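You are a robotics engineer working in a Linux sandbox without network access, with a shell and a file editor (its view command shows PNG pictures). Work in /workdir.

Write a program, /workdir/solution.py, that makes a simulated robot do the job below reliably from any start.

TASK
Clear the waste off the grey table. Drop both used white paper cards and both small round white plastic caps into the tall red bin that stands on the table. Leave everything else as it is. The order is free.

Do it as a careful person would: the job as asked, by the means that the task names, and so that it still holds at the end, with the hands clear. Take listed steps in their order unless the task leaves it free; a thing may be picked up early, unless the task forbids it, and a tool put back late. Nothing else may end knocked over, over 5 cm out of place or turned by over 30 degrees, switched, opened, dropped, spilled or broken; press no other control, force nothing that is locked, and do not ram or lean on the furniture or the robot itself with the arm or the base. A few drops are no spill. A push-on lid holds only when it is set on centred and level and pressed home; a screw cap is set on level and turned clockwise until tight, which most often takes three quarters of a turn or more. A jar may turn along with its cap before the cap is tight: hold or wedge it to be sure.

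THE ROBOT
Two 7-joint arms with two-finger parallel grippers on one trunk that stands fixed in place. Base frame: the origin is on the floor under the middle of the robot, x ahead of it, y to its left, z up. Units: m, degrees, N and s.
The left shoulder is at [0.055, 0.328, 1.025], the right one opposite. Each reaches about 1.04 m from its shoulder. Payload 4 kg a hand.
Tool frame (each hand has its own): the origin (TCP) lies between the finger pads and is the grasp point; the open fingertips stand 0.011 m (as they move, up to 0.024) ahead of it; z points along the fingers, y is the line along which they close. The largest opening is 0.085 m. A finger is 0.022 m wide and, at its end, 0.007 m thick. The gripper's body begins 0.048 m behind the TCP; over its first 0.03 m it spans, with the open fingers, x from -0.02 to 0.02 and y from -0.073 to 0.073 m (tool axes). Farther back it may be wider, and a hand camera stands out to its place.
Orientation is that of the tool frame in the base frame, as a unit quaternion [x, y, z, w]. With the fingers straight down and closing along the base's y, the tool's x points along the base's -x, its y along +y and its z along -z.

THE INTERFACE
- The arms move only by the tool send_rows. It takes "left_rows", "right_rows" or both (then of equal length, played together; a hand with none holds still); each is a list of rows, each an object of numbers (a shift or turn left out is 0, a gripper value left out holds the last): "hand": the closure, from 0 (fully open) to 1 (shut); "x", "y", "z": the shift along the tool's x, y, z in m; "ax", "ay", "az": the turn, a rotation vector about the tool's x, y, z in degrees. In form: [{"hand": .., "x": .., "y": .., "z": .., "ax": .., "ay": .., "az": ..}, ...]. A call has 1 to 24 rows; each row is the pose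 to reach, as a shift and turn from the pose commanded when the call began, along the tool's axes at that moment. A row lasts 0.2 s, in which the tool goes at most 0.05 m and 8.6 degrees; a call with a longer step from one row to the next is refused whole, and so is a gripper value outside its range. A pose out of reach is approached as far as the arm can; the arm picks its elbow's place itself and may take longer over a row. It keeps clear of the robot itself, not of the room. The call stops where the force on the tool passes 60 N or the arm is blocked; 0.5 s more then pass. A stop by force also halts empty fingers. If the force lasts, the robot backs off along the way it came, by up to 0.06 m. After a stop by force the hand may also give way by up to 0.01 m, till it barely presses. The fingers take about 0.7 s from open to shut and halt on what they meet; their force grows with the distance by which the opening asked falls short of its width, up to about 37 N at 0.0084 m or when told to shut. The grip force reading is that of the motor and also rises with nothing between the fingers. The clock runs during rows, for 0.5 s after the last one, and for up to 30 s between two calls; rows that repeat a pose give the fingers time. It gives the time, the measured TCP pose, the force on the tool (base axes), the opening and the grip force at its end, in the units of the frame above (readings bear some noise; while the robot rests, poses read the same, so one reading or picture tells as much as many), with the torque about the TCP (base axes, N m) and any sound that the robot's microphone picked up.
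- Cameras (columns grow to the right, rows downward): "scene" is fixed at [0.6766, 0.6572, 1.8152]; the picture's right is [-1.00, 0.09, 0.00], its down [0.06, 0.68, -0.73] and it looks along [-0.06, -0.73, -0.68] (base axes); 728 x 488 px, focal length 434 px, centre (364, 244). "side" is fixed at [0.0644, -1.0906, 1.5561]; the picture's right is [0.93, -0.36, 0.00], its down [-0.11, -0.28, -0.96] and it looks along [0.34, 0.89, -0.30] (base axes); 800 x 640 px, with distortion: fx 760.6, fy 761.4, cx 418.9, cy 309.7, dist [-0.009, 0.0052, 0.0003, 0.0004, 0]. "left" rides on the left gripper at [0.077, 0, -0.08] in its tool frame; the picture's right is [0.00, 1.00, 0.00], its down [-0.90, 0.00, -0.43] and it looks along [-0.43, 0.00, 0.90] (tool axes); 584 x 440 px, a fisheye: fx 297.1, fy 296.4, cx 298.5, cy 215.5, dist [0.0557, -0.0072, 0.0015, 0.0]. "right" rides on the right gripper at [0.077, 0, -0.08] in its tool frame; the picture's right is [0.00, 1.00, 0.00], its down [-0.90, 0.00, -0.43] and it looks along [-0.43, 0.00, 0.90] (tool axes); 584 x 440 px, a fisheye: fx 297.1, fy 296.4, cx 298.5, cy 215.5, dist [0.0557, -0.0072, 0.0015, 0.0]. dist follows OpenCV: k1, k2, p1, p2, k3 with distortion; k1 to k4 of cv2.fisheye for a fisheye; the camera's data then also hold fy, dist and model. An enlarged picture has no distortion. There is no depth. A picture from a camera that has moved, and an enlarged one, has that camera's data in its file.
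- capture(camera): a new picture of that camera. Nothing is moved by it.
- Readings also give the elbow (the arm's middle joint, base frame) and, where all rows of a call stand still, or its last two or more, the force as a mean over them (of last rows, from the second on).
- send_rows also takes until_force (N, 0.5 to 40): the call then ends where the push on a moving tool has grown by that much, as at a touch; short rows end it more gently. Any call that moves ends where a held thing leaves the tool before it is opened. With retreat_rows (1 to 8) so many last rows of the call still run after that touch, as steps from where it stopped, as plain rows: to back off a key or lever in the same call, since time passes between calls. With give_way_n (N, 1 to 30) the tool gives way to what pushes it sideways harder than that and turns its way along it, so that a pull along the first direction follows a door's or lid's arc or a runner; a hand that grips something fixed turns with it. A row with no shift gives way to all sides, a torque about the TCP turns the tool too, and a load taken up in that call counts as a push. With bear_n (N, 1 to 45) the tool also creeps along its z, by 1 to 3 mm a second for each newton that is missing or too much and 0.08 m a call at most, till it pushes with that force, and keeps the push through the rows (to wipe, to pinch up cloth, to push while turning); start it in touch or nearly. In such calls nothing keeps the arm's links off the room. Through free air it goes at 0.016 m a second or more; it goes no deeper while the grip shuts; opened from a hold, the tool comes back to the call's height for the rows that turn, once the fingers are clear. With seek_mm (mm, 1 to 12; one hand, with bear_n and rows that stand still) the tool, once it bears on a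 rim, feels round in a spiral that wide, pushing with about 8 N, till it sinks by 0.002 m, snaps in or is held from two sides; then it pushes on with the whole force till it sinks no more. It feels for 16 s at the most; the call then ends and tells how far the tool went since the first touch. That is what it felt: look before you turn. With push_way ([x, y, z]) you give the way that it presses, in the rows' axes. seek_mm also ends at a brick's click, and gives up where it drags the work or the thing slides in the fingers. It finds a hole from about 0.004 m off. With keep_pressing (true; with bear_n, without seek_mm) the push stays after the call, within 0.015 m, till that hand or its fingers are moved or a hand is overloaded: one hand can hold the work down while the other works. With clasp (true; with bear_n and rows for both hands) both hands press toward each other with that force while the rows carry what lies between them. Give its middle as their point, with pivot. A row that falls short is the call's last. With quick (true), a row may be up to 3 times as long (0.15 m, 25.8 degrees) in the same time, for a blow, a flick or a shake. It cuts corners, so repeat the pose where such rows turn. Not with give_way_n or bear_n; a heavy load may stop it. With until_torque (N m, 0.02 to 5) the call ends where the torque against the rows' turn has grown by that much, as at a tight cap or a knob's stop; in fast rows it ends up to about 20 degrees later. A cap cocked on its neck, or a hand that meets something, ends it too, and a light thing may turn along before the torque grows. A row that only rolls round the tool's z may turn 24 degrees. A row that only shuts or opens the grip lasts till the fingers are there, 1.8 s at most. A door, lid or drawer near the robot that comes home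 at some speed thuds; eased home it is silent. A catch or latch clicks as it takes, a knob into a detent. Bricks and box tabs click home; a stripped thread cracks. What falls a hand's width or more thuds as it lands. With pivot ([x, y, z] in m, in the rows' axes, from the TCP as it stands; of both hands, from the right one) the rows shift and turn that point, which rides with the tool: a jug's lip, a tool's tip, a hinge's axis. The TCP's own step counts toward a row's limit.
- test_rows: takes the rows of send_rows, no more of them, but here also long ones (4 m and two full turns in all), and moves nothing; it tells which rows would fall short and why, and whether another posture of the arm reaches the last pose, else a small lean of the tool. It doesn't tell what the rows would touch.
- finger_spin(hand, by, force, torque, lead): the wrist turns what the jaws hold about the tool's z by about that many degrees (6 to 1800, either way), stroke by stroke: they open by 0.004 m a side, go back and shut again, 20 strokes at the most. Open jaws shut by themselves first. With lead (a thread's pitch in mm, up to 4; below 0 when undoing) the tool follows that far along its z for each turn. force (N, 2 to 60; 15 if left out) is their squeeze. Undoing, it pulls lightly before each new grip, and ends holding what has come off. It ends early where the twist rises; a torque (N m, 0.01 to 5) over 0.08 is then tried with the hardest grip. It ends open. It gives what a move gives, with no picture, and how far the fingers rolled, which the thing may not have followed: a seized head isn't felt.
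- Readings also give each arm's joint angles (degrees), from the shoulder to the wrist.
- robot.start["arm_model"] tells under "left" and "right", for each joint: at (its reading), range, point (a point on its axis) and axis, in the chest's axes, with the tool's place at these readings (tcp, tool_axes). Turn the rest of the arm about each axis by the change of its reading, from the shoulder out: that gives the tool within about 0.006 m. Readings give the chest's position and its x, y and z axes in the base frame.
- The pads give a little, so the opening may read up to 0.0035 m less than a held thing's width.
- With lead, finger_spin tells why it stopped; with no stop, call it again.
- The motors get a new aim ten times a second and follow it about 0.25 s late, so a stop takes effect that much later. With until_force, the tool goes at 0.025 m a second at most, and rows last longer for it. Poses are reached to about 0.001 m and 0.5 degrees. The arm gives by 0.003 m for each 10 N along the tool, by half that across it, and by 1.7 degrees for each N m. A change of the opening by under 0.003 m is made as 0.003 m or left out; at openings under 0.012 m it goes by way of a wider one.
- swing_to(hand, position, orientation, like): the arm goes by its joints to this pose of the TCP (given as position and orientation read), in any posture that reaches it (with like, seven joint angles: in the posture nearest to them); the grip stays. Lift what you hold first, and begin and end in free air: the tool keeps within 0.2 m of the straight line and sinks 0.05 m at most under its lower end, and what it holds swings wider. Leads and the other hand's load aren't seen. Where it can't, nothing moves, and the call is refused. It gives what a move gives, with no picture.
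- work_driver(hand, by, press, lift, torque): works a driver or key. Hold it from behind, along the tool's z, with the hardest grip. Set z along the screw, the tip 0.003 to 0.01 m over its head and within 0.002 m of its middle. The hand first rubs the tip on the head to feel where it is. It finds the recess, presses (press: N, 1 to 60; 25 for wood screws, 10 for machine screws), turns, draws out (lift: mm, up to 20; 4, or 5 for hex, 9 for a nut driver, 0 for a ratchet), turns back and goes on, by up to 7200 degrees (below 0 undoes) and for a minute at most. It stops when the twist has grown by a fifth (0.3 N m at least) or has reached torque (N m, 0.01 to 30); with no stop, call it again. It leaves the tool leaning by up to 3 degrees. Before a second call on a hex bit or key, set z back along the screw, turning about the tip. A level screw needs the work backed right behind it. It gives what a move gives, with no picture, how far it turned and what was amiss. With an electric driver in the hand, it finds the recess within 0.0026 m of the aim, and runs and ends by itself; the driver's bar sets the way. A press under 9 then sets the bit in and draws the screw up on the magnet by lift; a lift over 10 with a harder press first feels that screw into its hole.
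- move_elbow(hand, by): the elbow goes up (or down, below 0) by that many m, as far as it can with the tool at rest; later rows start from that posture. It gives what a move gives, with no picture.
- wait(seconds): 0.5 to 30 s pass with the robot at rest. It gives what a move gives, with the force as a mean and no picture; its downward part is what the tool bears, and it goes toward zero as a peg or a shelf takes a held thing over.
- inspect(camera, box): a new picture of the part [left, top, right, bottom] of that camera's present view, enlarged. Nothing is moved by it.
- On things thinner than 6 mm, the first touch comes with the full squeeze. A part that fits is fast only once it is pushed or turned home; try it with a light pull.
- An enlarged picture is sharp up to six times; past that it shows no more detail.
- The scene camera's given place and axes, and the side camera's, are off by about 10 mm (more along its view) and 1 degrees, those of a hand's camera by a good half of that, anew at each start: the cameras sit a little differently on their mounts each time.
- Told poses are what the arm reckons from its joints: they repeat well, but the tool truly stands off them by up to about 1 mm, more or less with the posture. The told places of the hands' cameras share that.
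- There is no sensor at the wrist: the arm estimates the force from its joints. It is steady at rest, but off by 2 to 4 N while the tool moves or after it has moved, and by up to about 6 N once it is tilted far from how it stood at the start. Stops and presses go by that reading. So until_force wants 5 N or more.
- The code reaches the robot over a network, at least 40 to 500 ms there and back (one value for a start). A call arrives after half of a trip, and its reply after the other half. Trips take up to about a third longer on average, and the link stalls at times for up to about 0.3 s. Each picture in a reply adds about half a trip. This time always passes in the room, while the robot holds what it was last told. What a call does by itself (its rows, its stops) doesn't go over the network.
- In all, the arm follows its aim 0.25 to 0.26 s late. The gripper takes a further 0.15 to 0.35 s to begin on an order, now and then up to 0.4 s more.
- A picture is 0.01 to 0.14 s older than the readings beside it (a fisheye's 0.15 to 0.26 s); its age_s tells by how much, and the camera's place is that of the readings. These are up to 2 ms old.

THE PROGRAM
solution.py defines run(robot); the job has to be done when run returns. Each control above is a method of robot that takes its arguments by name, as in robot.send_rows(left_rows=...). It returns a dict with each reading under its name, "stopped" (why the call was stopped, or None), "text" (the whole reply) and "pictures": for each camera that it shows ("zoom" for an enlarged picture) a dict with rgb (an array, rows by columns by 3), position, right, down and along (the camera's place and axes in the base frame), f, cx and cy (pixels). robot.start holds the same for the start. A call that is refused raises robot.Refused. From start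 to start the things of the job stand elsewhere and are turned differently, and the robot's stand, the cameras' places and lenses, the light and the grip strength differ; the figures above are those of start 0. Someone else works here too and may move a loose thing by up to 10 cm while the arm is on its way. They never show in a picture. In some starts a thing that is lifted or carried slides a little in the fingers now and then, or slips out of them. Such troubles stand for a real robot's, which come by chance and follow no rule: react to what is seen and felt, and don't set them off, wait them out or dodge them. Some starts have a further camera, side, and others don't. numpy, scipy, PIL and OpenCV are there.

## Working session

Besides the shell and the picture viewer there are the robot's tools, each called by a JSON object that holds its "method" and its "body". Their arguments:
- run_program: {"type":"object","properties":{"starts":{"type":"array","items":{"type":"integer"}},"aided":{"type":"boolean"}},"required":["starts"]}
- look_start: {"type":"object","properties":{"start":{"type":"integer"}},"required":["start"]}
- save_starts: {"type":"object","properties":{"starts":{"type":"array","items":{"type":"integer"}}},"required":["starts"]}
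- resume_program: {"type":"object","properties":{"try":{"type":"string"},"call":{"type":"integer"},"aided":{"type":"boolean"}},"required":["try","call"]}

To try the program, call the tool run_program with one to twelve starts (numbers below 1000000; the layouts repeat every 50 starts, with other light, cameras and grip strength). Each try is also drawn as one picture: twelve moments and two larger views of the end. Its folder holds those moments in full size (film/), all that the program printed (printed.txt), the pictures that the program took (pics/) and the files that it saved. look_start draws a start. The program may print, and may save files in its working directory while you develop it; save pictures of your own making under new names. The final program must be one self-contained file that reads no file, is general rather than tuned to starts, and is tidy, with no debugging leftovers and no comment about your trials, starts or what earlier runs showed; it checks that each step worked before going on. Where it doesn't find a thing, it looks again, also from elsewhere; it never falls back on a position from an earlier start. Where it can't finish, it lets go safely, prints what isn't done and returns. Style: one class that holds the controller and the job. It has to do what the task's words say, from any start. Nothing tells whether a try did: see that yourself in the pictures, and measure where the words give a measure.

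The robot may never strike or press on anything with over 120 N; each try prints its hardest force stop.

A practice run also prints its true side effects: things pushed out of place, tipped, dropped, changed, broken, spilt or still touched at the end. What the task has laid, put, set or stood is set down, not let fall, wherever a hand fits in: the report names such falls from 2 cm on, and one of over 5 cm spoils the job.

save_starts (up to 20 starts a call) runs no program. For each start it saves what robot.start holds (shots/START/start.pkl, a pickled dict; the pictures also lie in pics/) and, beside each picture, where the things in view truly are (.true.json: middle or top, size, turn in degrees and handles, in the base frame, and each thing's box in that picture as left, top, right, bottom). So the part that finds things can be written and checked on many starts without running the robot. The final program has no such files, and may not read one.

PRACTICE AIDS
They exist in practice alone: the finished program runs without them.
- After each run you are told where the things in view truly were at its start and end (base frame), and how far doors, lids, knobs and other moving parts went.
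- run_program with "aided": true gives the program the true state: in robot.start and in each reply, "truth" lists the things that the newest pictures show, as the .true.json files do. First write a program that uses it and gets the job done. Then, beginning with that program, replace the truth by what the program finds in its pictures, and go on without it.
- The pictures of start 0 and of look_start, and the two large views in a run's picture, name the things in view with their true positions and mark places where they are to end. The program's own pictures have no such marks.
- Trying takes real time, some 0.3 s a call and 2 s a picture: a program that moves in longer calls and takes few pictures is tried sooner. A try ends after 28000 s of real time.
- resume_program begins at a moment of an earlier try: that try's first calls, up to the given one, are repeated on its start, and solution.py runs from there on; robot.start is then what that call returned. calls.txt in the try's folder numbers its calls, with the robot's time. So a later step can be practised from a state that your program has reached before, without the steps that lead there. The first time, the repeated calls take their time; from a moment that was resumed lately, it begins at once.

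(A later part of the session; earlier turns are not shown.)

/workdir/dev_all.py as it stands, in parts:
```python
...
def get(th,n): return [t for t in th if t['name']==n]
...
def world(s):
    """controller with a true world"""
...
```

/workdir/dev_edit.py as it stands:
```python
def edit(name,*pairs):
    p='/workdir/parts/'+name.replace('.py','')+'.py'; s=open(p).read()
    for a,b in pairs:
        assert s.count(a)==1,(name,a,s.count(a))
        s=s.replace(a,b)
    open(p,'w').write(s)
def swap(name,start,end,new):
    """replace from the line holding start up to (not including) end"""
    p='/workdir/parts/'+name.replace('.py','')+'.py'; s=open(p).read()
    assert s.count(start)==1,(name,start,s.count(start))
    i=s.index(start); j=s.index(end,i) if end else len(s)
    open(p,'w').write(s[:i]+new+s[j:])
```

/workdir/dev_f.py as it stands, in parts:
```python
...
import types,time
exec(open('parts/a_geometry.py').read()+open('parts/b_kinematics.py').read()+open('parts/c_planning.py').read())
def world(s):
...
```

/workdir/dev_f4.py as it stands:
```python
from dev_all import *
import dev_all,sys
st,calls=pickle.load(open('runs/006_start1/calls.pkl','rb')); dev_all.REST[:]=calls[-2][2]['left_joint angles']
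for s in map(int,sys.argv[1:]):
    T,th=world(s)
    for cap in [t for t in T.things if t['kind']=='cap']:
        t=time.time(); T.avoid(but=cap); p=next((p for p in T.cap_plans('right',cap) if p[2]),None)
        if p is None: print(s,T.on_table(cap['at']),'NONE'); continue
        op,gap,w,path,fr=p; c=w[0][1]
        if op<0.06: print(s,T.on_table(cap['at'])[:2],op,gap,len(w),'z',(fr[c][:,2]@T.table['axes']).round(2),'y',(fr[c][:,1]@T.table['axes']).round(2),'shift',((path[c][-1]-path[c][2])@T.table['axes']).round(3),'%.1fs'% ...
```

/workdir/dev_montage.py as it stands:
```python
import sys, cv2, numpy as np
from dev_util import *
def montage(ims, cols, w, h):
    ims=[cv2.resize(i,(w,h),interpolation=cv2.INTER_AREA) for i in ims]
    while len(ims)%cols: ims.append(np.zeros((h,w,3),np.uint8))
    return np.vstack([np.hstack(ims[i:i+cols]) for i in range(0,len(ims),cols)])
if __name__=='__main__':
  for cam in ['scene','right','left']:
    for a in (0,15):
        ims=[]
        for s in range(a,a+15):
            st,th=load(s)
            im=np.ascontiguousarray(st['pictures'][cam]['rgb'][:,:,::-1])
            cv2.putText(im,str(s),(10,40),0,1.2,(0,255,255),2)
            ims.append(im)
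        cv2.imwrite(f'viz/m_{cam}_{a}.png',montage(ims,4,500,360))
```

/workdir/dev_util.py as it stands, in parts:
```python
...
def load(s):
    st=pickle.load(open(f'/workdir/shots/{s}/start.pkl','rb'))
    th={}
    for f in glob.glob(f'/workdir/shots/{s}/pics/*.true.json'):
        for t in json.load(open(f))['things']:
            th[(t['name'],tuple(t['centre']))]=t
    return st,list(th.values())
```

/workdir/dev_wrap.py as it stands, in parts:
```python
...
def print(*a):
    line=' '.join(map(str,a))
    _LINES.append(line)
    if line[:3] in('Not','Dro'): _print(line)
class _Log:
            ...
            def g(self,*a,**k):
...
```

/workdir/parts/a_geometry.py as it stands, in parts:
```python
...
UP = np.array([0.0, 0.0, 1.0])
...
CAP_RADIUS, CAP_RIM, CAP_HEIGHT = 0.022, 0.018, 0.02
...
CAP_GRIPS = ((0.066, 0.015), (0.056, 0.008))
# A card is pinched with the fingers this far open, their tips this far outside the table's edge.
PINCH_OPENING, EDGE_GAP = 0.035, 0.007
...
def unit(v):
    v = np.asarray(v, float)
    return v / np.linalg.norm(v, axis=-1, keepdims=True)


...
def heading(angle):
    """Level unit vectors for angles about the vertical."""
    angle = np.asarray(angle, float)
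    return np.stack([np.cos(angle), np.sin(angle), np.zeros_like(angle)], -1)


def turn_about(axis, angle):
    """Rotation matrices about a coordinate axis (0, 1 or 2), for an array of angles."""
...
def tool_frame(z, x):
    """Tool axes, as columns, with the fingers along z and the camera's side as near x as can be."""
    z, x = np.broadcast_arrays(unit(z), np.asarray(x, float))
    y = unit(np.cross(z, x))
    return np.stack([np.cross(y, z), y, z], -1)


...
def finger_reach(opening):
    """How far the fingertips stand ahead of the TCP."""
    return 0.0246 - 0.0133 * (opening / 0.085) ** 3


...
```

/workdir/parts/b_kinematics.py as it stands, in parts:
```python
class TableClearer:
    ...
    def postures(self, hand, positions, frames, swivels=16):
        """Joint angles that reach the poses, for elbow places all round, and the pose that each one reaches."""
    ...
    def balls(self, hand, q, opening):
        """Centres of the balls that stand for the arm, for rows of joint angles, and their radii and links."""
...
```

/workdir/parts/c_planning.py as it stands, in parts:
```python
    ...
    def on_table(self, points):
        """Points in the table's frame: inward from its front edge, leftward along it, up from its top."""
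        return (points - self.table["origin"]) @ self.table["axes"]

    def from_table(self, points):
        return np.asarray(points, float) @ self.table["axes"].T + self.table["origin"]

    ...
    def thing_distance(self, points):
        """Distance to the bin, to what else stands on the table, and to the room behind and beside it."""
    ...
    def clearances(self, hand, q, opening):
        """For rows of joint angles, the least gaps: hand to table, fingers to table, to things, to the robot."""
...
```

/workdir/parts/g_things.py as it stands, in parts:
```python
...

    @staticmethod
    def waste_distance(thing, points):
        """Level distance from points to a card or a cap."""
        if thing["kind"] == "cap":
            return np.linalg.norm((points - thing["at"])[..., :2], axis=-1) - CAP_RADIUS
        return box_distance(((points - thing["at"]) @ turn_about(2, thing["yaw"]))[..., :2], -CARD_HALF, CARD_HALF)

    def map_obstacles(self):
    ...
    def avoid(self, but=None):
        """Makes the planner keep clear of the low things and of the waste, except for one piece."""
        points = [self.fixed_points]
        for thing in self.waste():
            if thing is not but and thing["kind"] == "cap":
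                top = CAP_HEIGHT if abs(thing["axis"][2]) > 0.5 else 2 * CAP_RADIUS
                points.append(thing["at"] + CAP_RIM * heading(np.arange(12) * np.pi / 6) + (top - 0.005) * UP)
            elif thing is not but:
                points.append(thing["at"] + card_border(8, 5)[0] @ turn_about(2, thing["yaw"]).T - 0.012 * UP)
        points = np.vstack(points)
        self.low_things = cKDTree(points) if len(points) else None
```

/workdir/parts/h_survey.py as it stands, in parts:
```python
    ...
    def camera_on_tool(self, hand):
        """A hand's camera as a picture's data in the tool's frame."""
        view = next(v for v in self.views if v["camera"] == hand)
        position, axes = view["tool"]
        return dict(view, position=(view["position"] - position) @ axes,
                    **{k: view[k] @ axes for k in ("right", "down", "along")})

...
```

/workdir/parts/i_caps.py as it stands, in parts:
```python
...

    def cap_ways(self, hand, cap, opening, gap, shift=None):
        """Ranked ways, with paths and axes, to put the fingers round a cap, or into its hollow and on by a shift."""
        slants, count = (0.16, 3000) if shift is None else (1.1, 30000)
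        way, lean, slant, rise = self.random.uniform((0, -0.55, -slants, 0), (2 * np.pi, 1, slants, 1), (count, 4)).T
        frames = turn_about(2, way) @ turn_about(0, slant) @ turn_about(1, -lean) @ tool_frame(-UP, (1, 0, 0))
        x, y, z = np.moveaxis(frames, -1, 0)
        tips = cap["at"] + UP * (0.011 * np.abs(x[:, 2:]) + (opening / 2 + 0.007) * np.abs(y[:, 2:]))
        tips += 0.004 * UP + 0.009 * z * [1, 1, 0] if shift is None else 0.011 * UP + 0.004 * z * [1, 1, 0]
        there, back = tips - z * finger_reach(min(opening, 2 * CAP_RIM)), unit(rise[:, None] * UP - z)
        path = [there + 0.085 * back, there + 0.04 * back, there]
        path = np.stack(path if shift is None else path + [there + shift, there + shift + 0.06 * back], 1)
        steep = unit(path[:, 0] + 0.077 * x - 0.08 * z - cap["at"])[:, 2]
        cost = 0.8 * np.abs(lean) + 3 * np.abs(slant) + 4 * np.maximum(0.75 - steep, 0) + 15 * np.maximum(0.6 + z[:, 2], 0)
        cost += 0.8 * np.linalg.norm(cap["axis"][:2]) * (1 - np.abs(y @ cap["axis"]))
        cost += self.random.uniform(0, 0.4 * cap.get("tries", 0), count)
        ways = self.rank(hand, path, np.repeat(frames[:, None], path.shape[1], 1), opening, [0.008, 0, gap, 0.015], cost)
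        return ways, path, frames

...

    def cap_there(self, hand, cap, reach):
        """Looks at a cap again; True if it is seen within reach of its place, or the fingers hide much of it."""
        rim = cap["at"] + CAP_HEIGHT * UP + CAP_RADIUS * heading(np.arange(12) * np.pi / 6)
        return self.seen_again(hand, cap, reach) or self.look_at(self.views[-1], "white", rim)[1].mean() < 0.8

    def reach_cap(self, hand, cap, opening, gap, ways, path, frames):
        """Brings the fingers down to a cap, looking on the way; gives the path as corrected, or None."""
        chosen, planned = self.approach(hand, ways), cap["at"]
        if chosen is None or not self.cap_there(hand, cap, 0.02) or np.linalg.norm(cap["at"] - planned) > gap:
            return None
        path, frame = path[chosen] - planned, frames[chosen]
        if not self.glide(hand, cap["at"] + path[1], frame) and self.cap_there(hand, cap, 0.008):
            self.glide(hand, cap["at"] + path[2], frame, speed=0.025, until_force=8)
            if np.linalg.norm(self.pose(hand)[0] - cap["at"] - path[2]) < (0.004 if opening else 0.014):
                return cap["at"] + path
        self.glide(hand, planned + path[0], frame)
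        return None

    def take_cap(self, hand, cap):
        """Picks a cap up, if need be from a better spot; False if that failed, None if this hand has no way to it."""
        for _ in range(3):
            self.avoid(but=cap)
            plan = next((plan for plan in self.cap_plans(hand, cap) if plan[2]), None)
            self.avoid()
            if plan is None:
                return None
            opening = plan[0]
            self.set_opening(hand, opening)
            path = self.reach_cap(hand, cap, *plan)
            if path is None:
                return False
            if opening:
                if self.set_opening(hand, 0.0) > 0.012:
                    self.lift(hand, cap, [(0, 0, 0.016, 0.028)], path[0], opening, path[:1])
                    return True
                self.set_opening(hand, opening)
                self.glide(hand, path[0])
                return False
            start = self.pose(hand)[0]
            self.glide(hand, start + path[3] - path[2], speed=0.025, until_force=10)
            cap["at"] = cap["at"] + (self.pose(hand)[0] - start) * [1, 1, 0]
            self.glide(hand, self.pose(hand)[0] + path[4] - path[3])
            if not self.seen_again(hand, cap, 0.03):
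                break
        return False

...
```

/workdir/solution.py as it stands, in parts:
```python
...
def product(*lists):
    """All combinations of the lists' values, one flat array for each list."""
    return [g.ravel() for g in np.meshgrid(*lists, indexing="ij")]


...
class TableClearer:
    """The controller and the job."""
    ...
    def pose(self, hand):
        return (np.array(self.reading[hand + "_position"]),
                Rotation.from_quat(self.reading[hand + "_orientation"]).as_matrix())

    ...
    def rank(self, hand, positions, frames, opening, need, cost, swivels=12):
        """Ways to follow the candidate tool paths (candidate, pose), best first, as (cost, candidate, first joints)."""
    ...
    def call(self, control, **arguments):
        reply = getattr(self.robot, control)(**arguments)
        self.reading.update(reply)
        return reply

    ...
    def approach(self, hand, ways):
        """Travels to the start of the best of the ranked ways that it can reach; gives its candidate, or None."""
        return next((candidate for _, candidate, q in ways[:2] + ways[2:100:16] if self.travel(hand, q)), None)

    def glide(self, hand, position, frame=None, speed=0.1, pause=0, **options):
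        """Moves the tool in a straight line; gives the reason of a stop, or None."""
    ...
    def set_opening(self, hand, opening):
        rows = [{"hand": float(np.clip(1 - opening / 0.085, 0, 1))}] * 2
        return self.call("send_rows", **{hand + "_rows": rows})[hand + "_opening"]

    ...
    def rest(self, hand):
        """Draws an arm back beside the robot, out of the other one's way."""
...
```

```bash
cd /workdir && cat > dev_w.py <<'E'
from dev_all import *
T,th=world(1); cap=[t for t in T.things if t['kind']=='cap' and t['at'][0]>0.8][0]; T.avoid(but=cap); print(cap['at'])
def ways(s,inside,count=12000):
    way,lean,slant=T.random.uniform((0,-1.1,-1.1),(2*np.pi,1.1,1.1),(count,3)).T
    frames=turn_about(2,way)@turn_about(0,slant)@turn_about(1,-lean)@tool_frame(-UP,(1,0,0))
    x,y,z=np.moveaxis(frames,-1,0)
    h=(0.011*np.abs(x[:,2])+0.007*np.abs(y[:,2]))
    behind=CAP_RADIUS+0.003+0.011*np.abs(x@s)+0.007*np.abs(y@s)+np.maximum(z@s/z[:,2],0)*(0.012)
    tips=cap['at']+UP*(h[:,None]+0.008)-(0 if inside else behind[:,None]*s)
    there=tips-z*finger_reach(0)
    q,idx=T.postures('right',there,frames,12)
    c=T.clearances('right',q,0.0); ok=(c[:,0]>0.008)&(c[:,3]>0.015)&(q[:,3]>0.32)&(z[idx,2]<-0.45)
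    o=np.flatnonzero(ok)[np.argsort(-c[ok,2])]; o=o[np.sort(np.unique(idx[o],return_index=True)[1])][:2]
    for k in o: i=idx[k]; print('   gap %.3f elbow %.0f'%(c[k,2],np.degrees(q[k,3])),'z',z[i].round(2),'y',y[i].round(2))
ways(heading(0),True,30000)
for a in range(-150,91,30):
    print(a); ways(heading(np.radians(a)),False)
E
python3 dev_w.py; sed -n '/bin_load/,/bin_load/p' runs/015_start1/trace.txt | head -40 | cut -c1-150
```

```text
[ 0.854 -0.23   0.84 ]
   gap 0.014 elbow 21 z [ 0.27  0.81 -0.51] y [-0.43 -0.37 -0.82]
   gap 0.012 elbow 23 z [ 0.27  0.76 -0.59] y [-0.05 -0.6  -0.8 ]
-150
   gap 0.008 elbow 18 z [ 0.34  0.58 -0.74] y [ 0.51 -0.78 -0.37]
   gap 0.008 elbow 22 z [ 0.39  0.8  -0.46] y [-0.68 -0.09 -0.73]
-120
   gap -0.004 elbow 26 z [ 0.32  0.68 -0.66] y [ 0.64 -0.67 -0.38]
   gap -0.004 elbow 19 z [ 0.34  0.03 -0.94] y [-0.91 -0.24 -0.33]
-90
   gap -0.004 elbow 20 z [ 0.28  0.05 -0.96] y [-0.09 -0.99 -0.08]
   gap -0.007 elbow 83 z [ 0.83 -0.15 -0.54] y [-0.37  0.58 -0.72]
-60
   gap -0.004 elbow 91 z [ 0.86 -0.14 -0.5 ] y [-0.43  0.34 -0.84]
   gap -0.006 elbow 85 z [ 0.77 -0.13 -0.62] y [-0.54  0.39 -0.75]
-30
   gap -0.004 elbow 87 z [ 0.81 -0.24 -0.53] y [-0.54  0.04 -0.84]
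   gap -0.004 elbow 87 z [ 0.78 -0.21 -0.58] y [-0.59  0.04 -0.81]
0
   gap -0.008 elbow 20 z [ 0.15  0.77 -0.61] y [0.26 0.57 0.78]
   gap -0.008 elbow 22 z [ 0.16  0.79 -0.58] y [-0.25 -0.54 -0.8 ]
30
   gap 0.005 elbow 19 z [ 0.18  0.81 -0.56] y [0.37 0.47 0.8 ]
   gap 0.004 elbow 24 z [ 0.21  0.82 -0.54] y [-0.34 -0.45 -0.82]
60
   gap 0.020 elbow 20 z [ 0.23  0.76 -0.61] y [-0.39 -0.5  -0.77]
   gap 0.019 elbow 26 z [ 0.27  0.81 -0.52] y [-0.39 -0.41 -0.83]
90
   gap 0.031 elbow 24 z [ 0.28  0.7  -0.66] y [-0.26 -0.61 -0.75]
   gap 0.031 elbow 22 z [ 0.29  0.79 -0.53] y [0.09 0.53 0.84]
bin_load call=90 t=167 cpu=1.6  -> True 
  [92 send_rows] t=170 p=[0.748, -0.006, 1.361] F=[3.2, 2.3, 2.0] op=0.0000  
  [93 swing_to] t=172 p=[0.847, -0.218, 1.454] F=[2.9, 3.0, 0.9] op=0.0000  
  [94 swing_to] t=176 p=[0.83, -0.279, 0.951] F=[1.7, 0.3, -1.0] op=0.0000  
  [95 wait] t=177 p=[0.83, -0.278, 0.951] F=[1.9, 0.1, -0.7] op=0.0000  
seen_again call=96 t=177 cpu=0.3 [[0.853, -0.231]] -> True 
  [97 send_rows] t=179 p=[0.84, -0.264, 0.91] F=[3.0, 3.5, 0.0] op=0.0000  
  [98 wait] t=180 p=[0.84, -0.264, 0.91] F=[3.0, 3.5, 0.1] op=0.0000  
seen_again call=99 t=180 cpu=0.2 [[0.854, -0.231]] -> True 
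  [100 send_rows] t=183 p=[0.847, -0.246, 0.878] F=[2.4, 2.6, 3.8] op=0.0000  
  [101 send_rows] t=187 p=[0.846, -0.336, 0.874] F=[0.8, 1.3, -0.2] op=0.0000  
  [102 send_rows] t=190 p=[0.835, -0.359, 0.926] F=[3.3, 2.8, 1.7] op=0.0000  
  [103 wait] t=191 p=[0.835, -0.359, 0.927] F=[3.1, 2.9, 1.5] op=0.0000  
seen_again call=104 t=191 cpu=0.2 [[0.856, -0.292]] -> True 
  [105 send_rows] t=193 p=[0.835, -0.359, 0.927] F=[3.2, 3.0, 1.6] op=0.0560  
  [106 swing_to] t=197 p=[0.823, -0.359, 0.927] F=[2.9, 2.7, 0.6] op=0.0560  
  [107 wait] t=198 p=[0.823, -0.359, 0.927] F=[2.9, 2.8, 0.6] op=0.0560  
seen_again call=108 t=198 cpu=0.3 [[0.852, -0.288]] -> True 
  [109 send_rows] t=200 p=[0.833, -0.325, 0.897] F=[1.9, 1.2, 0.9] op=0.0560  
  [110 wait] t=201 p=[0.833, -0.325, 0.896] F=[2.4, 1.1, 1.3] op=0.0560  
seen_again call=111 t=201 cpu=0.2 [[0.851, -0.288]] -> True 
  [112 send_rows] t=204 p=[0.846, -0.298, 0.87] F=[1.0, 2.1, 0.4] op=0.0560  
  [113 send_rows] t=206 p=[0.846, -0.298, 0.87] F=[0.8, 2.2, 0.4] op=0.0448  
  [114 send_rows] t=207 p=[0.817, -0.354, 0.927] F=[0.2, 2.4, 0.9] op=0.0448  
take_cap call=114 t=207 cpu=3.0 [[0.851, -0.288]] -> True 
  [115 swing_to] t=210 p=[0.86, -0.365, 0.983] F=[2.9, 0.8, -1.7] op=0.0448  
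  [117 swing_to] t=211 p=[0.895, -0.363, 1.112] F=[3.0, 2.2, -1.7] op=0.0448  
  [119 swing_to] t=212 p=[0.885, -0.315, 1.25] F=[2.6, 3.3, -0.6] op=0.0448  
  [121 swing_to] t=214 p=[0.838, -0.213, 1.341] F=[2.4, 2.0, 0.3] op=0.0448  
  [123 swing_to] t=216 p=[0.749, -0.006, 1.341] F=[1.7, -0.1, -0.8] op=0.0448  
  [125 send_rows] t=218 p=[0.749, -0.007, 1.302] F=[1.2, 3.7, 0.2] op=0.0448  
  [127 send_rows] t=220 p=[0.749, -0.007, 1.302] F=[1.2, 3.6, 0.2] op=0.0604 thud 
  [128 wait] t=221 p=[0.749, -0.007, 1.302] F=[1.3, 3.7, 0.2] op=0.0604  
  [129 send_rows] t=223 p=[0.749, -0.007, 1.302] F=[1.4, 3.7, 0.3] op=0.0000  
  [130 send_rows] t=224 p=[0.748, -0.007, 1.361] F=[2.4, 2.8, 1.0] op=0.0000  
bin_load call=130 t=224 cpu=1.6  -> True 
bin_load call=171 t=292 cpu=1.6  -> True 
  [173 send_rows] t=294 p=[0.673, -0.037, 1.379] F=[1.2, 0.7, 0.2] op=0.0000  
  [174 swing_to] t=299 p=[0.449, 0.358, 1.25] F=[2.8, 2.0, 1.9] op=0.0000  
  [175 swing_to] t=304 p=[0.531, 0.002, 0.916] F=[1.1, 2.9, -0.6] op=0.0000  
```

```bash
cd /workdir && cat > dev_w.py <<'E'
from dev_all import *
T,th=world(1); cap=[t for t in T.things if t['kind']=='cap' and t['at'][0]>0.8][0]; T.avoid(but=cap); print(cap['at'])
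def ways(lo,hi,fwd,count=20000):
    way,lean,roll=T.random.uniform((-0.8,lo,0),(1.6,hi,2*np.pi),(count,3)).T
    frames=turn_about(2,way)@turn_about(1,-lean)@turn_about(2,roll)@tool_frame(-UP,(1,0,0))
    x,y,z=np.moveaxis(frames,-1,0)
    h=(0.011*np.abs(x[:,2])+0.007*np.abs(y[:,2]))
    tips=cap['at']+UP*(h[:,None]+0.008)+fwd*unit(z*[1,1,0])
    there=tips-z*finger_reach(0)
    q,idx=T.postures('right',there,frames,12)
    c=T.clearances('right',q,0.0); ok=(c[:,0]>0.008)&(c[:,3]>0.015)&(q[:,3]>0.32)&(z[idx,2]<-0.45)
    o=np.flatnonzero(ok)[np.argsort(-c[ok,2])]; o=o[np.sort(np.unique(idx[o],return_index=True)[1])][:1]
    for k in o:
        i=idx[k]; ce,r,l=T.balls('right',q[k],0.0); g=T.thing_distance(ce[0])-r; j=g.argmin()
        print('   theta %.0f gap %.3f elbow %.0f'%(np.degrees(lean[i]),c[k,2],np.degrees(q[k,3])),'z',z[i].round(2),'y',y[i].round(2),'ball',((ce[0,j]-there[i])@frames[i]).round(3),r[j])
for fwd in (0.004,):
  for a in range(15,60,5): ways(np.radians(a),np.radians(a+5),fwd)
E
python3 dev_w.py
```

```text
[ 0.854 -0.23   0.84 ]
   theta 19 gap -0.012 elbow 18 z [ 0.3  -0.12 -0.95] y [-0.34 -0.94  0.01] ball [-0.015 -0.023 -0.309] 0.042
   theta 20 gap -0.014 elbow 22 z [ 0.32 -0.13 -0.94] y [ 0.13  0.99 -0.09] ball [ 0.014  0.024 -0.31 ] 0.042
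   theta 29 gap -0.011 elbow 19 z [ 0.25  0.42 -0.87] y [-0.42  0.86  0.29] ball [ 0.     0.    -0.112] 0.041
   theta 34 gap -0.006 elbow 20 z [ 0.25  0.51 -0.83] y [-0.29  0.85  0.44] ball [ 0.     0.    -0.112] 0.041
   theta 39 gap -0.001 elbow 19 z [ 0.24  0.59 -0.77] y [ 0.16 -0.81 -0.57] ball [-0.04  -0.    -0.105] 0.021
   theta 43 gap 0.001 elbow 18 z [ 0.24  0.64 -0.73] y [ 0.04 -0.76 -0.65] ball [-0.04  -0.    -0.105] 0.021
   theta 49 gap 0.007 elbow 19 z [ 0.25  0.71 -0.65] y [ 0.03 -0.68 -0.73] ball [-0.    -0.045 -0.078] 0.02
   theta 54 gap 0.011 elbow 23 z [ 0.27  0.76 -0.59] y [-0.04 -0.61 -0.79] ball [-0.    -0.045 -0.078] 0.02
   theta 59 gap 0.015 elbow 22 z [ 0.28  0.81 -0.51] y [-0.15 -0.49 -0.86] ball [-0.04   0.    -0.105] 0.021
```

```bash
cd /workdir && cat > mk_world.py <<'E'
from dev_all import *
import sys
T,th=world(int(sys.argv[1])); d={k:getattr(T,k) for k in('table','bin','tall_things','fixed_points','things','surveyed')}
pickle.dump(d,open('/workdir/W.pkl','wb'))
E
python3 mk_world.py 1
cat > exp_h.py <<'E'
def run(robot):
    import pickle
    T=TableClearer(robot); T.__dict__.update(pickle.load(open('/workdir/W.pkl','rb'))); T.things=[]; T.avoid(); h='right'
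    T.rest('left'); T.set_opening(h,0.0); at=np.array([0.545,-0.151,0.84])
    def truth():
        r=T.call('capture',camera='right'); c=[t for t in r['truth'] if t['name']=='blanking cap']
        c=min(c,key=lambda t:np.linalg.norm(np.array(t['centre'])-at)); return np.array(c['centre'])
    for theta,roll,low,fwd,op in CASES:
        hd=heading(0.5); s=np.sin(np.radians(theta)); z=hd*s-UP*np.cos(np.radians(theta))
        fr=tool_frame(z,UP)@turn_about(2,np.radians(roll)); x,y,_=fr.T
        for sign in (-1,1):
            there=at+UP*(0.011*abs(x[2])+0.007*abs(y[2])+low)+fwd*hd-z*finger_reach(0)
            path=np.array([[there-0.07*z,there]])
            if T.approach(h,T.rank(h,path,np.array([[fr,fr]]),0.0,[0.005,0,0.005,0.015],np.zeros(1))) is None: print('no way'); break
            c=truth(); there[:2]+=c[:2]-at[:2]; at[:2]=c[:2]
            T.glide(h,there-0.03*z,fr); st=T.glide(h,there,fr,speed=0.025,until_force=6); p=T.pose(h)[0]; c1=truth()
            if op and sign<0: T.set_opening(h,op)
            o=T.reading['right_opening']
            st2=T.glide(h,p+sign*0.05*hd,fr,speed=0.025,until_force=10); c2=truth()
            if op and sign<0: T.set_opening(h,0.0)
            T.glide(h,T.pose(h)[0]-0.07*z,fr); T.call('wait',seconds=0.5); c3=truth()
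            print((theta,roll,low,fwd,op),sign,'short %.4f'%np.linalg.norm(p-there),bool(st),bool(st2),'op %.3f'%o,*[((k-c)@turn_about(2,0.5)*1000).round() for k in(c1,c2,c3)])
            at[:2]=c3[:2]
            if c3[2]>0.853: print('toppled'); return
E
(cat parts/*.py; echo 'CASES=[(42,90,.011,.003,0),(50,90,.011,.003,0),(50,90,.007,.006,0),(50,90,.007,.006,0.012),(56,90,.009,.007,0),(56,90,.009,.007,0.012),(56,90,.011,.003,0)]'; cat exp_h.py) > solution.py
```

```text
(no output)
```

{"method": "run_program", "body": {"starts": [1], "aided": true}}

```text
start 1: the program ran to its end; ended at 25 s after 13 calls; force stops 0; side effects: none; picture: runs/019_start1/film.png
truly, at the start (base frame, m): blanking cap middle [0.545, -0.151, 0.85], turned 119.0 degrees; scrap bin middle [0.761, 0.007, 1.05], turned -92.0 degrees; blanking cap middle [0.854, -0.23, 0.85], turned -24.0 degrees; route card middle [0.496, 0.156, 0.841], turned 2.0 degrees; route card middle [0.531, -0.01, 0.841], turned -86.0 degrees; measuring jug middle [0.6, -0.38, 0.912], turned 20.0 degrees; rubber stamp middle [0.561, 0.32, 0.879], turned -90.0 degrees; bottle cap middle [0.77, -0.25, 1.023], turned -90.0 degrees; ink pad middle [0.711, 0.3, 0.848], turned -180.0 degrees
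truly, at the end (base frame, m): blanking cap middle [0.498, -0.177, 0.85], turned 120.0 degrees; scrap bin middle [0.761, 0.007, 1.05], turned -92.0 degrees; blanking cap middle [0.854, -0.23, 0.85], turned -24.0 degrees; route card middle [0.496, 0.156, 0.841], turned 2.0 degrees; route card middle [0.531, -0.01, 0.841], turned -86.0 degrees; measuring jug middle [0.6, -0.38, 0.912], turned 20.0 degrees; gear oil bottle middle [0.77, -0.25, 0.934], turned -90.0 degrees; bottle cap middle [0.77, -0.25, 1.023], turned -90.0 degrees; rusty washer middle [0.61, -0.603, 0.845], turned 180.0 degrees; scrap tin middle [0.6, -0.62, 0.865], turned 180.0 degrees
(42, 90, 0.011, 0.003, 0) -1 short 0.0006 False False op 0.000 [-4.  0.  0.] [-52.   0.   0.] [-54.  -0.   0.]
no way
no way
no way
no way
no way
no way
no way
```

```bash
cd /workdir && cat > exp_h.py <<'E'
def run(robot):
    import pickle
    T=TableClearer(robot); T.__dict__.update(pickle.load(open('/workdir/W.pkl','rb'))); T.things=[]; T.avoid(); h='right'
    T.rest('left'); T.set_opening(h,0.0); at=np.array([0.545,-0.151,0.84])
    def truth():
        r=T.call('capture',camera='right'); c=[t for t in r['truth'] if t['name']=='blanking cap']
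        c=min(c,key=lambda t:np.linalg.norm(np.array(t['centre'])-at)); return np.array(c['centre'])
    for theta,roll,low,fwd,op in CASES:
        a,sg=product(np.radians(np.arange(-180,180,10)),(1,-1)); hds=heading(a); zs=hds*np.sin(np.radians(theta))-UP*np.cos(np.radians(theta))
        frs=tool_frame(zs,UP)@turn_about(2,np.radians(roll)*sg); x,y,_=frs[0].T
        ths=at+UP*(0.011*abs(x[2])+0.007*abs(y[2])+low)+fwd*hds-zs*finger_reach(0)
        path=np.stack([ths-0.07*zs,ths,ths-0.04*hds,ths-0.04*hds-0.07*zs],1)
        k=T.approach(h,T.rank(h,path,np.repeat(frs[:,None],4,1),0.0,[0.005,0,0.005,0.015],30*np.linalg.norm(at-0.04*hds-[0.52,-0.14,0.84],axis=1)))
        if k is None: print('no way'); continue
        there,fr,z,hd=ths[k],frs[k],zs[k],hds[k]
        c=truth(); there[:2]+=c[:2]-at[:2]; at[:2]=c[:2]
        T.glide(h,there-0.03*z,fr); st=T.glide(h,there,fr,speed=0.025,until_force=6); p=T.pose(h)[0]; c1=truth()
        if op: T.set_opening(h,op)
        o=T.reading['right_opening']
        st2=T.glide(h,p-0.04*hd,fr,speed=0.025,until_force=10); c2=truth()
        if op: T.set_opening(h,0.0)
        T.glide(h,T.pose(h)[0]-0.07*z,fr); T.call('wait',seconds=0.5); c3=truth()
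        print((theta,roll,low,fwd,op),'short %.4f'%np.linalg.norm(p-there),bool(st),bool(st2),'op %.3f'%o,*[((c_-c)@turn_about(2,a[k])*1000).round() for c_ in(c1,c2,c3)])
        at[:2]=c3[:2]
        if c3[2]>0.853: print('toppled'); return
E
(cat parts/*.py; echo 'CASES=[(50,90,.011,.003,0),(50,90,.007,.008,0),(50,90,.007,.008,0.012),(56,90,.009,.009,0),(56,90,.006,.011,0),(56,90,.009,.009,0.012),(56,90,.011,.003,0)]'; cat exp_h.py) > solution.py
```

```text
(no output)
```

{"method": "run_program", "body": {"starts": [1], "aided": true}}

```text
start 1: the program ran to its end; ended at 85 s after 77 calls; force stops 0; side effects: none; picture: runs/020_start1/film.png
truly, at the start (base frame, m): blanking cap middle [0.545, -0.151, 0.85], turned 119.0 degrees; scrap bin middle [0.761, 0.007, 1.05], turned -92.0 degrees; blanking cap middle [0.854, -0.23, 0.85], turned -24.0 degrees; route card middle [0.496, 0.156, 0.841], turned 2.0 degrees; route card middle [0.531, -0.01, 0.841], turned -86.0 degrees; measuring jug middle [0.6, -0.38, 0.912], turned 20.0 degrees; rubber stamp middle [0.561, 0.32, 0.879], turned -90.0 degrees; bottle cap middle [0.77, -0.25, 1.023], turned -90.0 degrees; ink pad middle [0.711, 0.3, 0.848], turned -180.0 degrees
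truly, at the end (base frame, m): blanking cap middle [0.539, -0.132, 0.85], turned 142.0 degrees; scrap bin middle [0.761, 0.007, 1.05], turned -92.0 degrees; blanking cap middle [0.854, -0.23, 0.85], turned -24.0 degrees; route card middle [0.496, 0.156, 0.841], turned 2.0 degrees; route card middle [0.531, -0.01, 0.841], turned -86.0 degrees; measuring jug middle [0.6, -0.38, 0.912], turned 20.0 degrees; gear oil bottle middle [0.77, -0.25, 0.934], turned -90.0 degrees; bottle cap middle [0.77, -0.25, 1.023], turned -90.0 degrees; rubber stamp middle [0.561, 0.32, 0.879], turned -90.0 degrees
(50, 90, 0.011, 0.003, 0) short 0.0101 True False op 0.000 [3. 0. 0.] [6. 7. 0.] [6. 7. 0.]
(50, 90, 0.007, 0.008, 0) short 0.0162 True False op 0.000 [4. 1. 1.] [12.  6.  0.] [12.  6.  0.]
(50, 90, 0.007, 0.008, 0.012) short 0.0162 True False op 0.013 [4. 0. 1.] [5. 3. 0.] [5. 3. 0.]
(56, 90, 0.009, 0.009, 0) short 0.0125 True False op 0.000 [10.  1.  0.] [6. 1. 0.] [6. 1. 0.]
(56, 90, 0.006, 0.011, 0) short 0.0189 True False op 0.000 [ 5. -0.  0.] [-14.  -4.   0.] [-14.  -4.   0.]
(56, 90, 0.009, 0.009, 0.012) short 0.0171 True False op 0.013 [ 3. -1.  0.] [1. 3. 0.] [1. 3. 0.]
(56, 90, 0.011, 0.003, 0) short 0.0102 True False op 0.000 [ 5. -0.  0.] [-32.   0.  12.] [-28.  -0.   0.]
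```

```bash
cd /workdir && cat > dev_w.py <<'E'
from dev_all import *
T,th=world(1); cap=[t for t in T.things if t['kind']=='cap' and t['at'][0]>0.8][0]; T.avoid(but=cap); print(cap['at'])
def ways(lo,hi,spot,count=20000):
    way,lean,roll=T.random.uniform((-0.8,lo,0),(1.6,hi,2*np.pi),(count,3)).T
    frames=turn_about(2,way)@turn_about(1,-lean)@turn_about(2,roll)@tool_frame(-UP,(1,0,0))
    x,y,z=np.moveaxis(frames,-1,0)
    corner=-0.011*x*np.tanh(8*x[:,2:])-0.007*y*np.tanh(8*y[:,2:])
    tips=cap['at']+UP*0.02+0.018*heading(np.radians(spot))-corner
    there=tips-z*finger_reach(0)
    q,idx=T.postures('right',there,frames,12)
    c=T.clearances('right',q,0.0); ok=(c[:,0]>0.008)&(c[:,3]>0.015)&(q[:,3]>0.32)
    o=np.flatnonzero(ok)[np.argsort(-c[ok,2])]; o=o[np.sort(np.unique(idx[o],return_index=True)[1])][:1]
    for k in o:
        i=idx[k]; ce,r,l=T.balls('right',q[k],0.0); g=T.thing_distance(ce[0])-r; j=g.argmin()
        print('   theta %.0f gap %.3f elbow %.0f'%(np.degrees(lean[i]),c[k,2],np.degrees(q[k,3])),'z',z[i].round(2),'y',y[i].round(2),'ball',((ce[0,j]-there[i])@frames[i]).round(3),r[j])
for spot in (70,20):
  print(spot)
  for a in range(40,75,7): ways(np.radians(a),np.radians(a+7),spot)
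E
python3 dev_w.py
```

```text
[ 0.854 -0.23   0.84 ]
70
   theta 47 gap -0.004 elbow 21 z [ 0.29  0.67 -0.68] y [ 0.28 -0.74 -0.61] ball [-0.04  -0.    -0.105] 0.021
   theta 52 gap 0.003 elbow 21 z [ 0.29  0.74 -0.61] y [ 0.25 -0.67 -0.69] ball [-0.04  -0.    -0.105] 0.021
   theta 58 gap 0.007 elbow 21 z [ 0.3   0.79 -0.53] y [ 0.2  -0.59 -0.78] ball [-0.    -0.045 -0.078] 0.02
   theta 66 gap 0.013 elbow 21 z [ 0.32  0.86 -0.4 ] y [ 0.15 -0.47 -0.87] ball [-0.    -0.045 -0.078] 0.02
   theta 68 gap 0.005 elbow 32 z [ 0.36  0.85 -0.37] y [ 0.22 -0.47 -0.86] ball [-0.    -0.045 -0.078] 0.02
20
   theta 45 gap 0.007 elbow 19 z [ 0.31  0.63 -0.71] y [ 0.34 -0.77 -0.54] ball [-0.04  -0.    -0.105] 0.021
   theta 54 gap 0.012 elbow 21 z [ 0.33  0.74 -0.59] y [ 0.13 -0.65 -0.74] ball [-0.04  -0.    -0.105] 0.021
   theta 61 gap 0.019 elbow 19 z [ 0.34  0.8  -0.49] y [ 0.13 -0.56 -0.82] ball [-0.04  -0.    -0.105] 0.021
   theta 67 gap 0.023 elbow 18 z [ 0.35  0.85 -0.39] y [ 0.1  -0.45 -0.89] ball [-0.04  -0.    -0.105] 0.021
   theta 70 gap 0.018 elbow 20 z [ 0.35  0.87 -0.35] y [ 0.3  -0.45 -0.84] ball [-0.    -0.045 -0.078] 0.02
```

```bash
cd /workdir; cat > exp_h.py <<'E'
def run(robot):
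    import pickle
    T=TableClearer(robot); T.__dict__.update(pickle.load(open('/workdir/W.pkl','rb'))); T.things=[]; T.avoid(); h='right'
    T.rest('left'); T.set_opening(h,0.0); at=np.array([0.545,-0.151,0.84])
    def truth():
        r=T.call('capture',camera='right'); c=[t for t in r['truth'] if t['name']=='blanking cap']
        c=min(c,key=lambda t:np.linalg.norm(np.array(t['centre'])-at)); return np.array(c['centre'])
    for theta,roll,fwd,way,bear in CASES:
        a,sg=product(np.radians(np.arange(-180,180,10)),(0,1)); hds=heading(a); zs=hds*np.sin(np.radians(theta))-UP*np.cos(np.radians(theta))
        frs=tool_frame(zs,UP)@turn_about(2,np.radians(roll)+np.pi*sg); x,y,_=np.moveaxis(frs,-1,0); sh=0.05*heading(a+np.radians(way))
        ths=at+UP*0.02+fwd*hds+0.011*x*np.tanh(8*x[:,2:])+0.007*y*np.tanh(8*y[:,2:])-zs*finger_reach(0)
        path=np.stack([ths+0.05*UP,ths,ths+sh,ths+sh+0.05*UP],1)
        k=T.approach(h,T.rank(h,path,np.repeat(frs[:,None],4,1),0.0,[0.005,0,0.005,0.015],30*np.linalg.norm(at+sh-[0.52,-0.14,0.84],axis=1)))
        if k is None: print('no way'); continue
        there,fr,z,hd=ths[k],frs[k],zs[k],hds[k]
        c=truth(); there[:2]+=c[:2]-at[:2]; at[:2]=c[:2]
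        T.glide(h,there+0.008*UP,fr); st=T.glide(h,there-0.008*UP,fr,speed=0.01,until_force=5); p=T.pose(h)[0]; c1=truth()
        if bear: st2=T.glide(h,p+sh[k],fr,speed=0.04,pause=2,bear_n=bear,push_way=(-UP@fr).tolist())
        else: st2=T.glide(h,p+sh[k],fr,speed=0.04)
        c2=truth(); F=T.reading['right_contact_force']; p2=T.pose(h)[0]
        T.glide(h,T.pose(h)[0]+0.05*UP,fr); T.call('wait',seconds=0.5); c3=truth()
        print((theta,roll,fwd,way,bear),'dz %.4f %.4f'%((p-there)[2],(p2-there)[2]),bool(st),bool(st2),F,*[((c_-c)@turn_about(2,a[k])*1000).round() for c_ in(c1,c2,c3)])
        at[:2]=c3[:2]
        if c3[2]>0.853: print('toppled'); return
E
(cat parts/*.py; echo 'CASES=[(58,90,.018,180,7),(58,90,.018,180,0),(58,90,.024,180,7),(58,90,.014,180,7),(65,90,.02,180,7),(58,70,.02,180,7),(58,110,.02,150,7),(50,0,.02,180,7),(30,40,.02,180,7),(58,90,.02,110,7),(58,90,.028,180,7)]'; cat exp_h.py) > solution.py
```

```text
(no output)
```

{"method": "run_program", "body": {"starts": [1], "aided": true}}

```text
start 1: the program ran to its end; ended at 199 s after 128 calls; force stops 0; side effects: none; picture: runs/021_start1/film.png
truly, at the start (base frame, m): blanking cap middle [0.545, -0.151, 0.85], turned 119.0 degrees; scrap bin middle [0.761, 0.007, 1.05], turned -92.0 degrees; blanking cap middle [0.854, -0.23, 0.85], turned -24.0 degrees; route card middle [0.496, 0.156, 0.841], turned 2.0 degrees; route card middle [0.531, -0.01, 0.841], turned -86.0 degrees; measuring jug middle [0.6, -0.38, 0.912], turned 20.0 degrees; rubber stamp middle [0.561, 0.32, 0.879], turned -90.0 degrees; bottle cap middle [0.77, -0.25, 1.023], turned -90.0 degrees; ink pad middle [0.711, 0.3, 0.848], turned -180.0 degrees
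truly, at the end (base frame, m): blanking cap middle [0.511, -0.13, 0.85], turned 110.0 degrees; scrap bin middle [0.761, 0.007, 1.05], turned -92.0 degrees; blanking cap middle [0.854, -0.23, 0.85], turned -24.0 degrees; route card middle [0.496, 0.156, 0.841], turned 2.0 degrees; route card middle [0.538, 0.005, 0.841], turned -86.0 degrees; measuring jug middle [0.6, -0.38, 0.912], turned 20.0 degrees; gear oil bottle middle [0.77, -0.25, 0.934], turned -90.0 degrees; bottle cap middle [0.77, -0.25, 1.023], turned -90.0 degrees; rubber stamp middle [0.561, 0.32, 0.879], turned -90.0 degrees
(58, 90, 0.018, 180, 7) dz -0.0014 -0.0021 True False [2.8, 1.3, 7.3] [0. 0. 0.] [-45.  -0.   0.] [-45.  -1.   0.]
(58, 90, 0.018, 180, 0) dz -0.0025 -0.0032 True False [2.6, 1.4, -0.2] [0. 0. 0.] [-26.   1.  14.] [-14.  -1.   0.]
(58, 90, 0.024, 180, 7) dz -0.0007 -0.0028 True False [2.6, 3.8, 6.1] [0. 0. 0.] [-43.  -1.   0.] [-45.  -0.   0.]
(58, 90, 0.014, 180, 7) dz -0.0014 -0.0056 True False [-1.2, 1.2, 4.4] [0. 0. 0.] [-41.   0.   0.] [-42.   0.   0.]
(65, 90, 0.02, 180, 7) dz -0.0018 -0.0023 True False [1.2, 4.8, 5.6] [0. 0. 0.] [-46.   0.   0.] [-46.   1.   0.]
(58, 70, 0.02, 180, 7) dz -0.0016 -0.0069 True False [1.6, 5.5, 3.8] [0. 1. 0.] [-35.  -3.   0.] [-35.  -3.   0.]
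(58, 110, 0.02, 150, 7) dz -0.0016 -0.0040 True False [-1.2, 0.8, 5.9] [0. 0. 0.] [-34.  22.   0.] [-35.  22.   0.]
(50, 0, 0.02, 180, 7) dz -0.0025 -0.0066 True False [0.6, 3.4, 4.1] [-2.  1.  0.] [-56.   1.   0.] [-56.   1.   0.]
(30, 40, 0.02, 180, 7) dz -0.0074 -0.0212 False False [4.5, 0.5, 5.8] [-3. -1.  0.] [-59.   2.   0.] [-63.   1.   0.]
(58, 90, 0.02, 110, 7) dz -0.0016 -0.0019 True False [-2.5, 3.8, 6.1] [0. 0. 0.] [-15.  44.   0.] [-15.  44.   0.]
(58, 90, 0.028, 180, 7) dz -0.0013 -0.0017 True False [3.3, 3.1, 8.2] [-1. -1.  0.] [-48.   1.   0.] [-50.   0.   0.]
```

```bash
cd /workdir; python3 - <<'E'
from dev_edit import *
swap('i_caps','    def cap_ways(self','    def cap_there(self','''    def rank_for_cap(self, hand, cap, path, frames, opening, gap, cost):
        """Ranks paths that lead down to a cap; those count most that begin with a view of it from above."""
        steep = unit(path[:, 0] + frames @ self.camera_on_tool(hand)["position"] - cap["at"])[:, 2]
        cost = cost + 4 * np.maximum(0.75 - steep, 0) + self.random.uniform(0, 0.4 * cap.get("tries", 0), len(cost))
        axes = np.broadcast_to(frames[:, None], path.shape + (3,))
        return self.rank(hand, path, axes, opening, [0.008, 0, gap, 0.015], cost), path, frames

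    def grip_ways(self, hand, cap, opening, gap, count=3000):
        """Ranked ways to put the fingers round a cap, with their paths and axes."""
        way, lean, slant, rise = self.random.uniform((0, -0.55, -0.16, 0), (2 * np.pi, 1, 0.16, 1), (count, 4)).T
        frames = turn_about(2, way) @ turn_about(0, slant) @ turn_about(1, -lean) @ tool_frame(-UP, (1, 0, 0))
        x, y, z = np.moveaxis(frames, -1, 0)
        height = 0.004 + 0.011 * np.abs(x[:, 2:]) + (opening / 2 + 0.007) * np.abs(y[:, 2:])
        there = cap["at"] + height * UP + 0.009 * z * [1, 1, 0] - finger_reach(2 * CAP_RIM) * z
        back = unit(rise[:, None] * UP - z)
        cost = (0.8 * np.abs(lean) + 3 * np.abs(slant) + 15 * np.maximum(0.6 + z[:, 2], 0)
                + 0.8 * np.linalg.norm(cap["axis"][:2]) * (1 - np.abs(y @ cap["axis"])))
        path = np.stack([there + 0.085 * back, there + 0.04 * back, there], 1)
        return self.rank_for_cap(hand, cap, path, frames, opening, gap, cost)

    def shift_ways(self, hand, cap, shift, count=25000):
        """Ranked ways to draw a cap along by a shift, the shut fingers pressing on the back of its top."""
        way, lean, roll, aside, rise = self.random.uniform((-np.pi, 0, -np.pi, -0.8, 0.7),
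                                                           (np.pi, 1.15, np.pi, 0.8, 4), (count, 5)).T
        frames = turn_about(2, way) @ turn_about(1, lean) @ turn_about(2, roll) @ tool_frame(-UP, (1, 0, 0))
        x, y, z = np.moveaxis(frames, -1, 0)
        spot = cap["at"] + (self.cap_top(cap) - 0.002) * UP
        spot = spot - abs(cap["axis"][2]) * CAP_RIM * turn_about(2, aside) @ unit(shift)
        there = spot + 0.011 * x * np.tanh(8 * x[:, 2:]) + 0.007 * y * np.tanh(8 * y[:, 2:]) - finger_reach(0.0) * z
        back = unit(rise[:, None] * UP - z)
        cost = 0.8 * lean + 0.4 * np.abs(aside) + 3 * np.abs(x[:, 2] * y[:, 2])
        path = np.stack([there + 0.08 * back, there + 0.04 * back, there, there + shift, there + shift + 0.06 * back], 1)
        return self.rank_for_cap(hand, cap, path, frames, 0.0, SHIFT_GAP, cost)

    def cap_plans(self, hand, cap):
        """Plans for a cap, the best first: grips across it, then shifts out of a tight spot to an open one."""
        for opening, gap in CAP_GRIPS:
            yield opening, gap, *self.grip_ways(hand, cap, opening, gap)
        way, length = product(np.radians(np.arange(0, 360, 20)), (0.05, 0.09, 0.14))
        shifts = heading(way) * length[:, None]
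        places = cap["at"] + np.linspace(0, 1, 8)[:, None, None] * shifts
        room = np.minimum(self.thing_distance(places + 0.01 * UP), self.on_table(places)[..., 0] - 0.02)
        worth = np.minimum(room[-1], 0.08) - 0.2 * np.linalg.norm(places[-1] - self.arms[hand]["points"][1], axis=1)
        free = np.flatnonzero((room > np.minimum(room[0] - 0.002, CAP_RADIUS + 0.008)).all(0))
        for shift in shifts[free[np.argsort(0.3 * length[free] - worth[free])][:10]]:
            if self.grip_ways(hand, dict(cap, at=cap["at"] + shift), *CAP_GRIPS[0])[0]:
                yield 0.0, SHIFT_GAP, *self.shift_ways(hand, cap, shift)

''')
edit('i_caps',('''            start = self.pose(hand)[0]
            self.glide(hand, start + path[3] - path[2], speed=0.025, until_force=10)
''','''            start, frame = self.pose(hand)
            self.glide(hand, start + path[3] - path[2], speed=0.04, pause=2, bear_n=7, push_way=(-UP @ frame).tolist())
'''),('(0.004 if opening else 0.014)','(0.004 if opening else 0.007)'))
edit('g_things',('''                top = CAP_HEIGHT if abs(thing["axis"][2]) > 0.5 else 2 * CAP_RADIUS
                points.append(thing["at"] + CAP_RIM * heading(np.arange(12) * np.pi / 6) + (top - 0.005) * UP)
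''','''                rim = CAP_RIM * heading(np.arange(12) * np.pi / 6)
                points.append(thing["at"] + rim + (self.cap_top(thing) - 0.005) * UP)
'''),('''    @staticmethod
    def waste_distance(''','''    @staticmethod
    def cap_top(cap):
        """How high a cap stands, flat or on its side."""
        return CAP_HEIGHT if abs(cap["axis"][2]) > 0.5 else CAP_RADIUS + CAP_RIM + 0.002

    @staticmethod
    def waste_distance('''))
edit('a_geometry',('''# A card is pinched''','''# The gap kept to other things while a cap is drawn out of a tight spot.
SHIFT_GAP = 0.004
# A card is pinched'''))
E
sed -i 's/T.reading\[.left_joint angles.\]=REST/&; T.add_view("right",st["pictures"]["right"]); T.add_view("left",st["pictures"]["left"])/' dev_all.py
python3 dev_f4.py 1 1 1 27 6 7 25 26
cat > dev_t.py <<'E'
from dev_all import *
import sys
s=int(sys.argv[1]); T,th=world(s); T.things=[t for t in T.things if t['kind']=='card']; T.avoid()
b=T.on_table(T.bin['foot']); print('layout',s,'bin',b.round(2)); worst=0
for u in np.arange(0.48,0.12,-0.045):
    line=''
    for v in b[1]+np.arange(-0.12,-0.48,-0.04):
        at=T.from_table([u,v,0])
        if T.thing_distance(at[None]+0.02*UP)[0]<0.022: line+=' #'; continue
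        cap={'kind':'cap','axis':UP,'at':at}; t=time.time()
        p=next((p for p in T.cap_plans('right',cap) if p[2]),None); worst=max(worst,time.time()-t)
        line+=' '+('X' if p is None else {0.066:'.',0.056:',',0.0:'s'}[p[0]])
    print('%.2f'%u,line,flush=True)
print(worst)
E
export OMP_NUM_THREADS=1; (timeout 450 python3 dev_t.py 1 > /tmp/t1; ) & (timeout 200 python3 dev_t.py 4 > /tmp/t4; timeout 250 python3 dev_t.py 3 >/tmp/t3) ; wait; cat /tmp/t1 /tmp/t4 /tmp/t3
```

```text
1 [ 0.404 -0.23   0.   ] NONE
1 [ 0.404 -0.23   0.   ] NONE
1 [ 0.404 -0.23   0.   ] NONE
layout 1 bin [0.31 0.01 0.  ]
0.48  X X , . . . . . .
0.43  # X X s , . . . .
0.39  # X X X s . . . .
0.35  # X X # # . . . .
0.30  # s s # # , . . .
0.26  # , . . , s s . .
0.21  # . . . . , # X .
0.17  . . . . . s # # #
18.247501611709595
layout 4 bin [ 0.39 -0.1   0.  ]
0.48  # . . . . . . . .
0.43  # , . . . . . . .
0.39  # X s . . . . . .
0.35  # # # # . . . . .
0.30  # # # # . . . . .
0.26  # , . s s . . . .
0.21  . . . . # # s . .
0.17  . . . . # # # # .
13.028944730758667
layout 3 bin [ 0.35 -0.04  0.  ]
0.48  X X , . . . . . .
0.43  # X X s , . . . .
0.39  # X X X s . . . .
0.35  # s s # # , . . .
0.30  # s s # # , . . .
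0.26  # . . . , s X , .
0.21  # . . . . , # X ,
0.17  . . . . . , # # #
19.753838062286377
```

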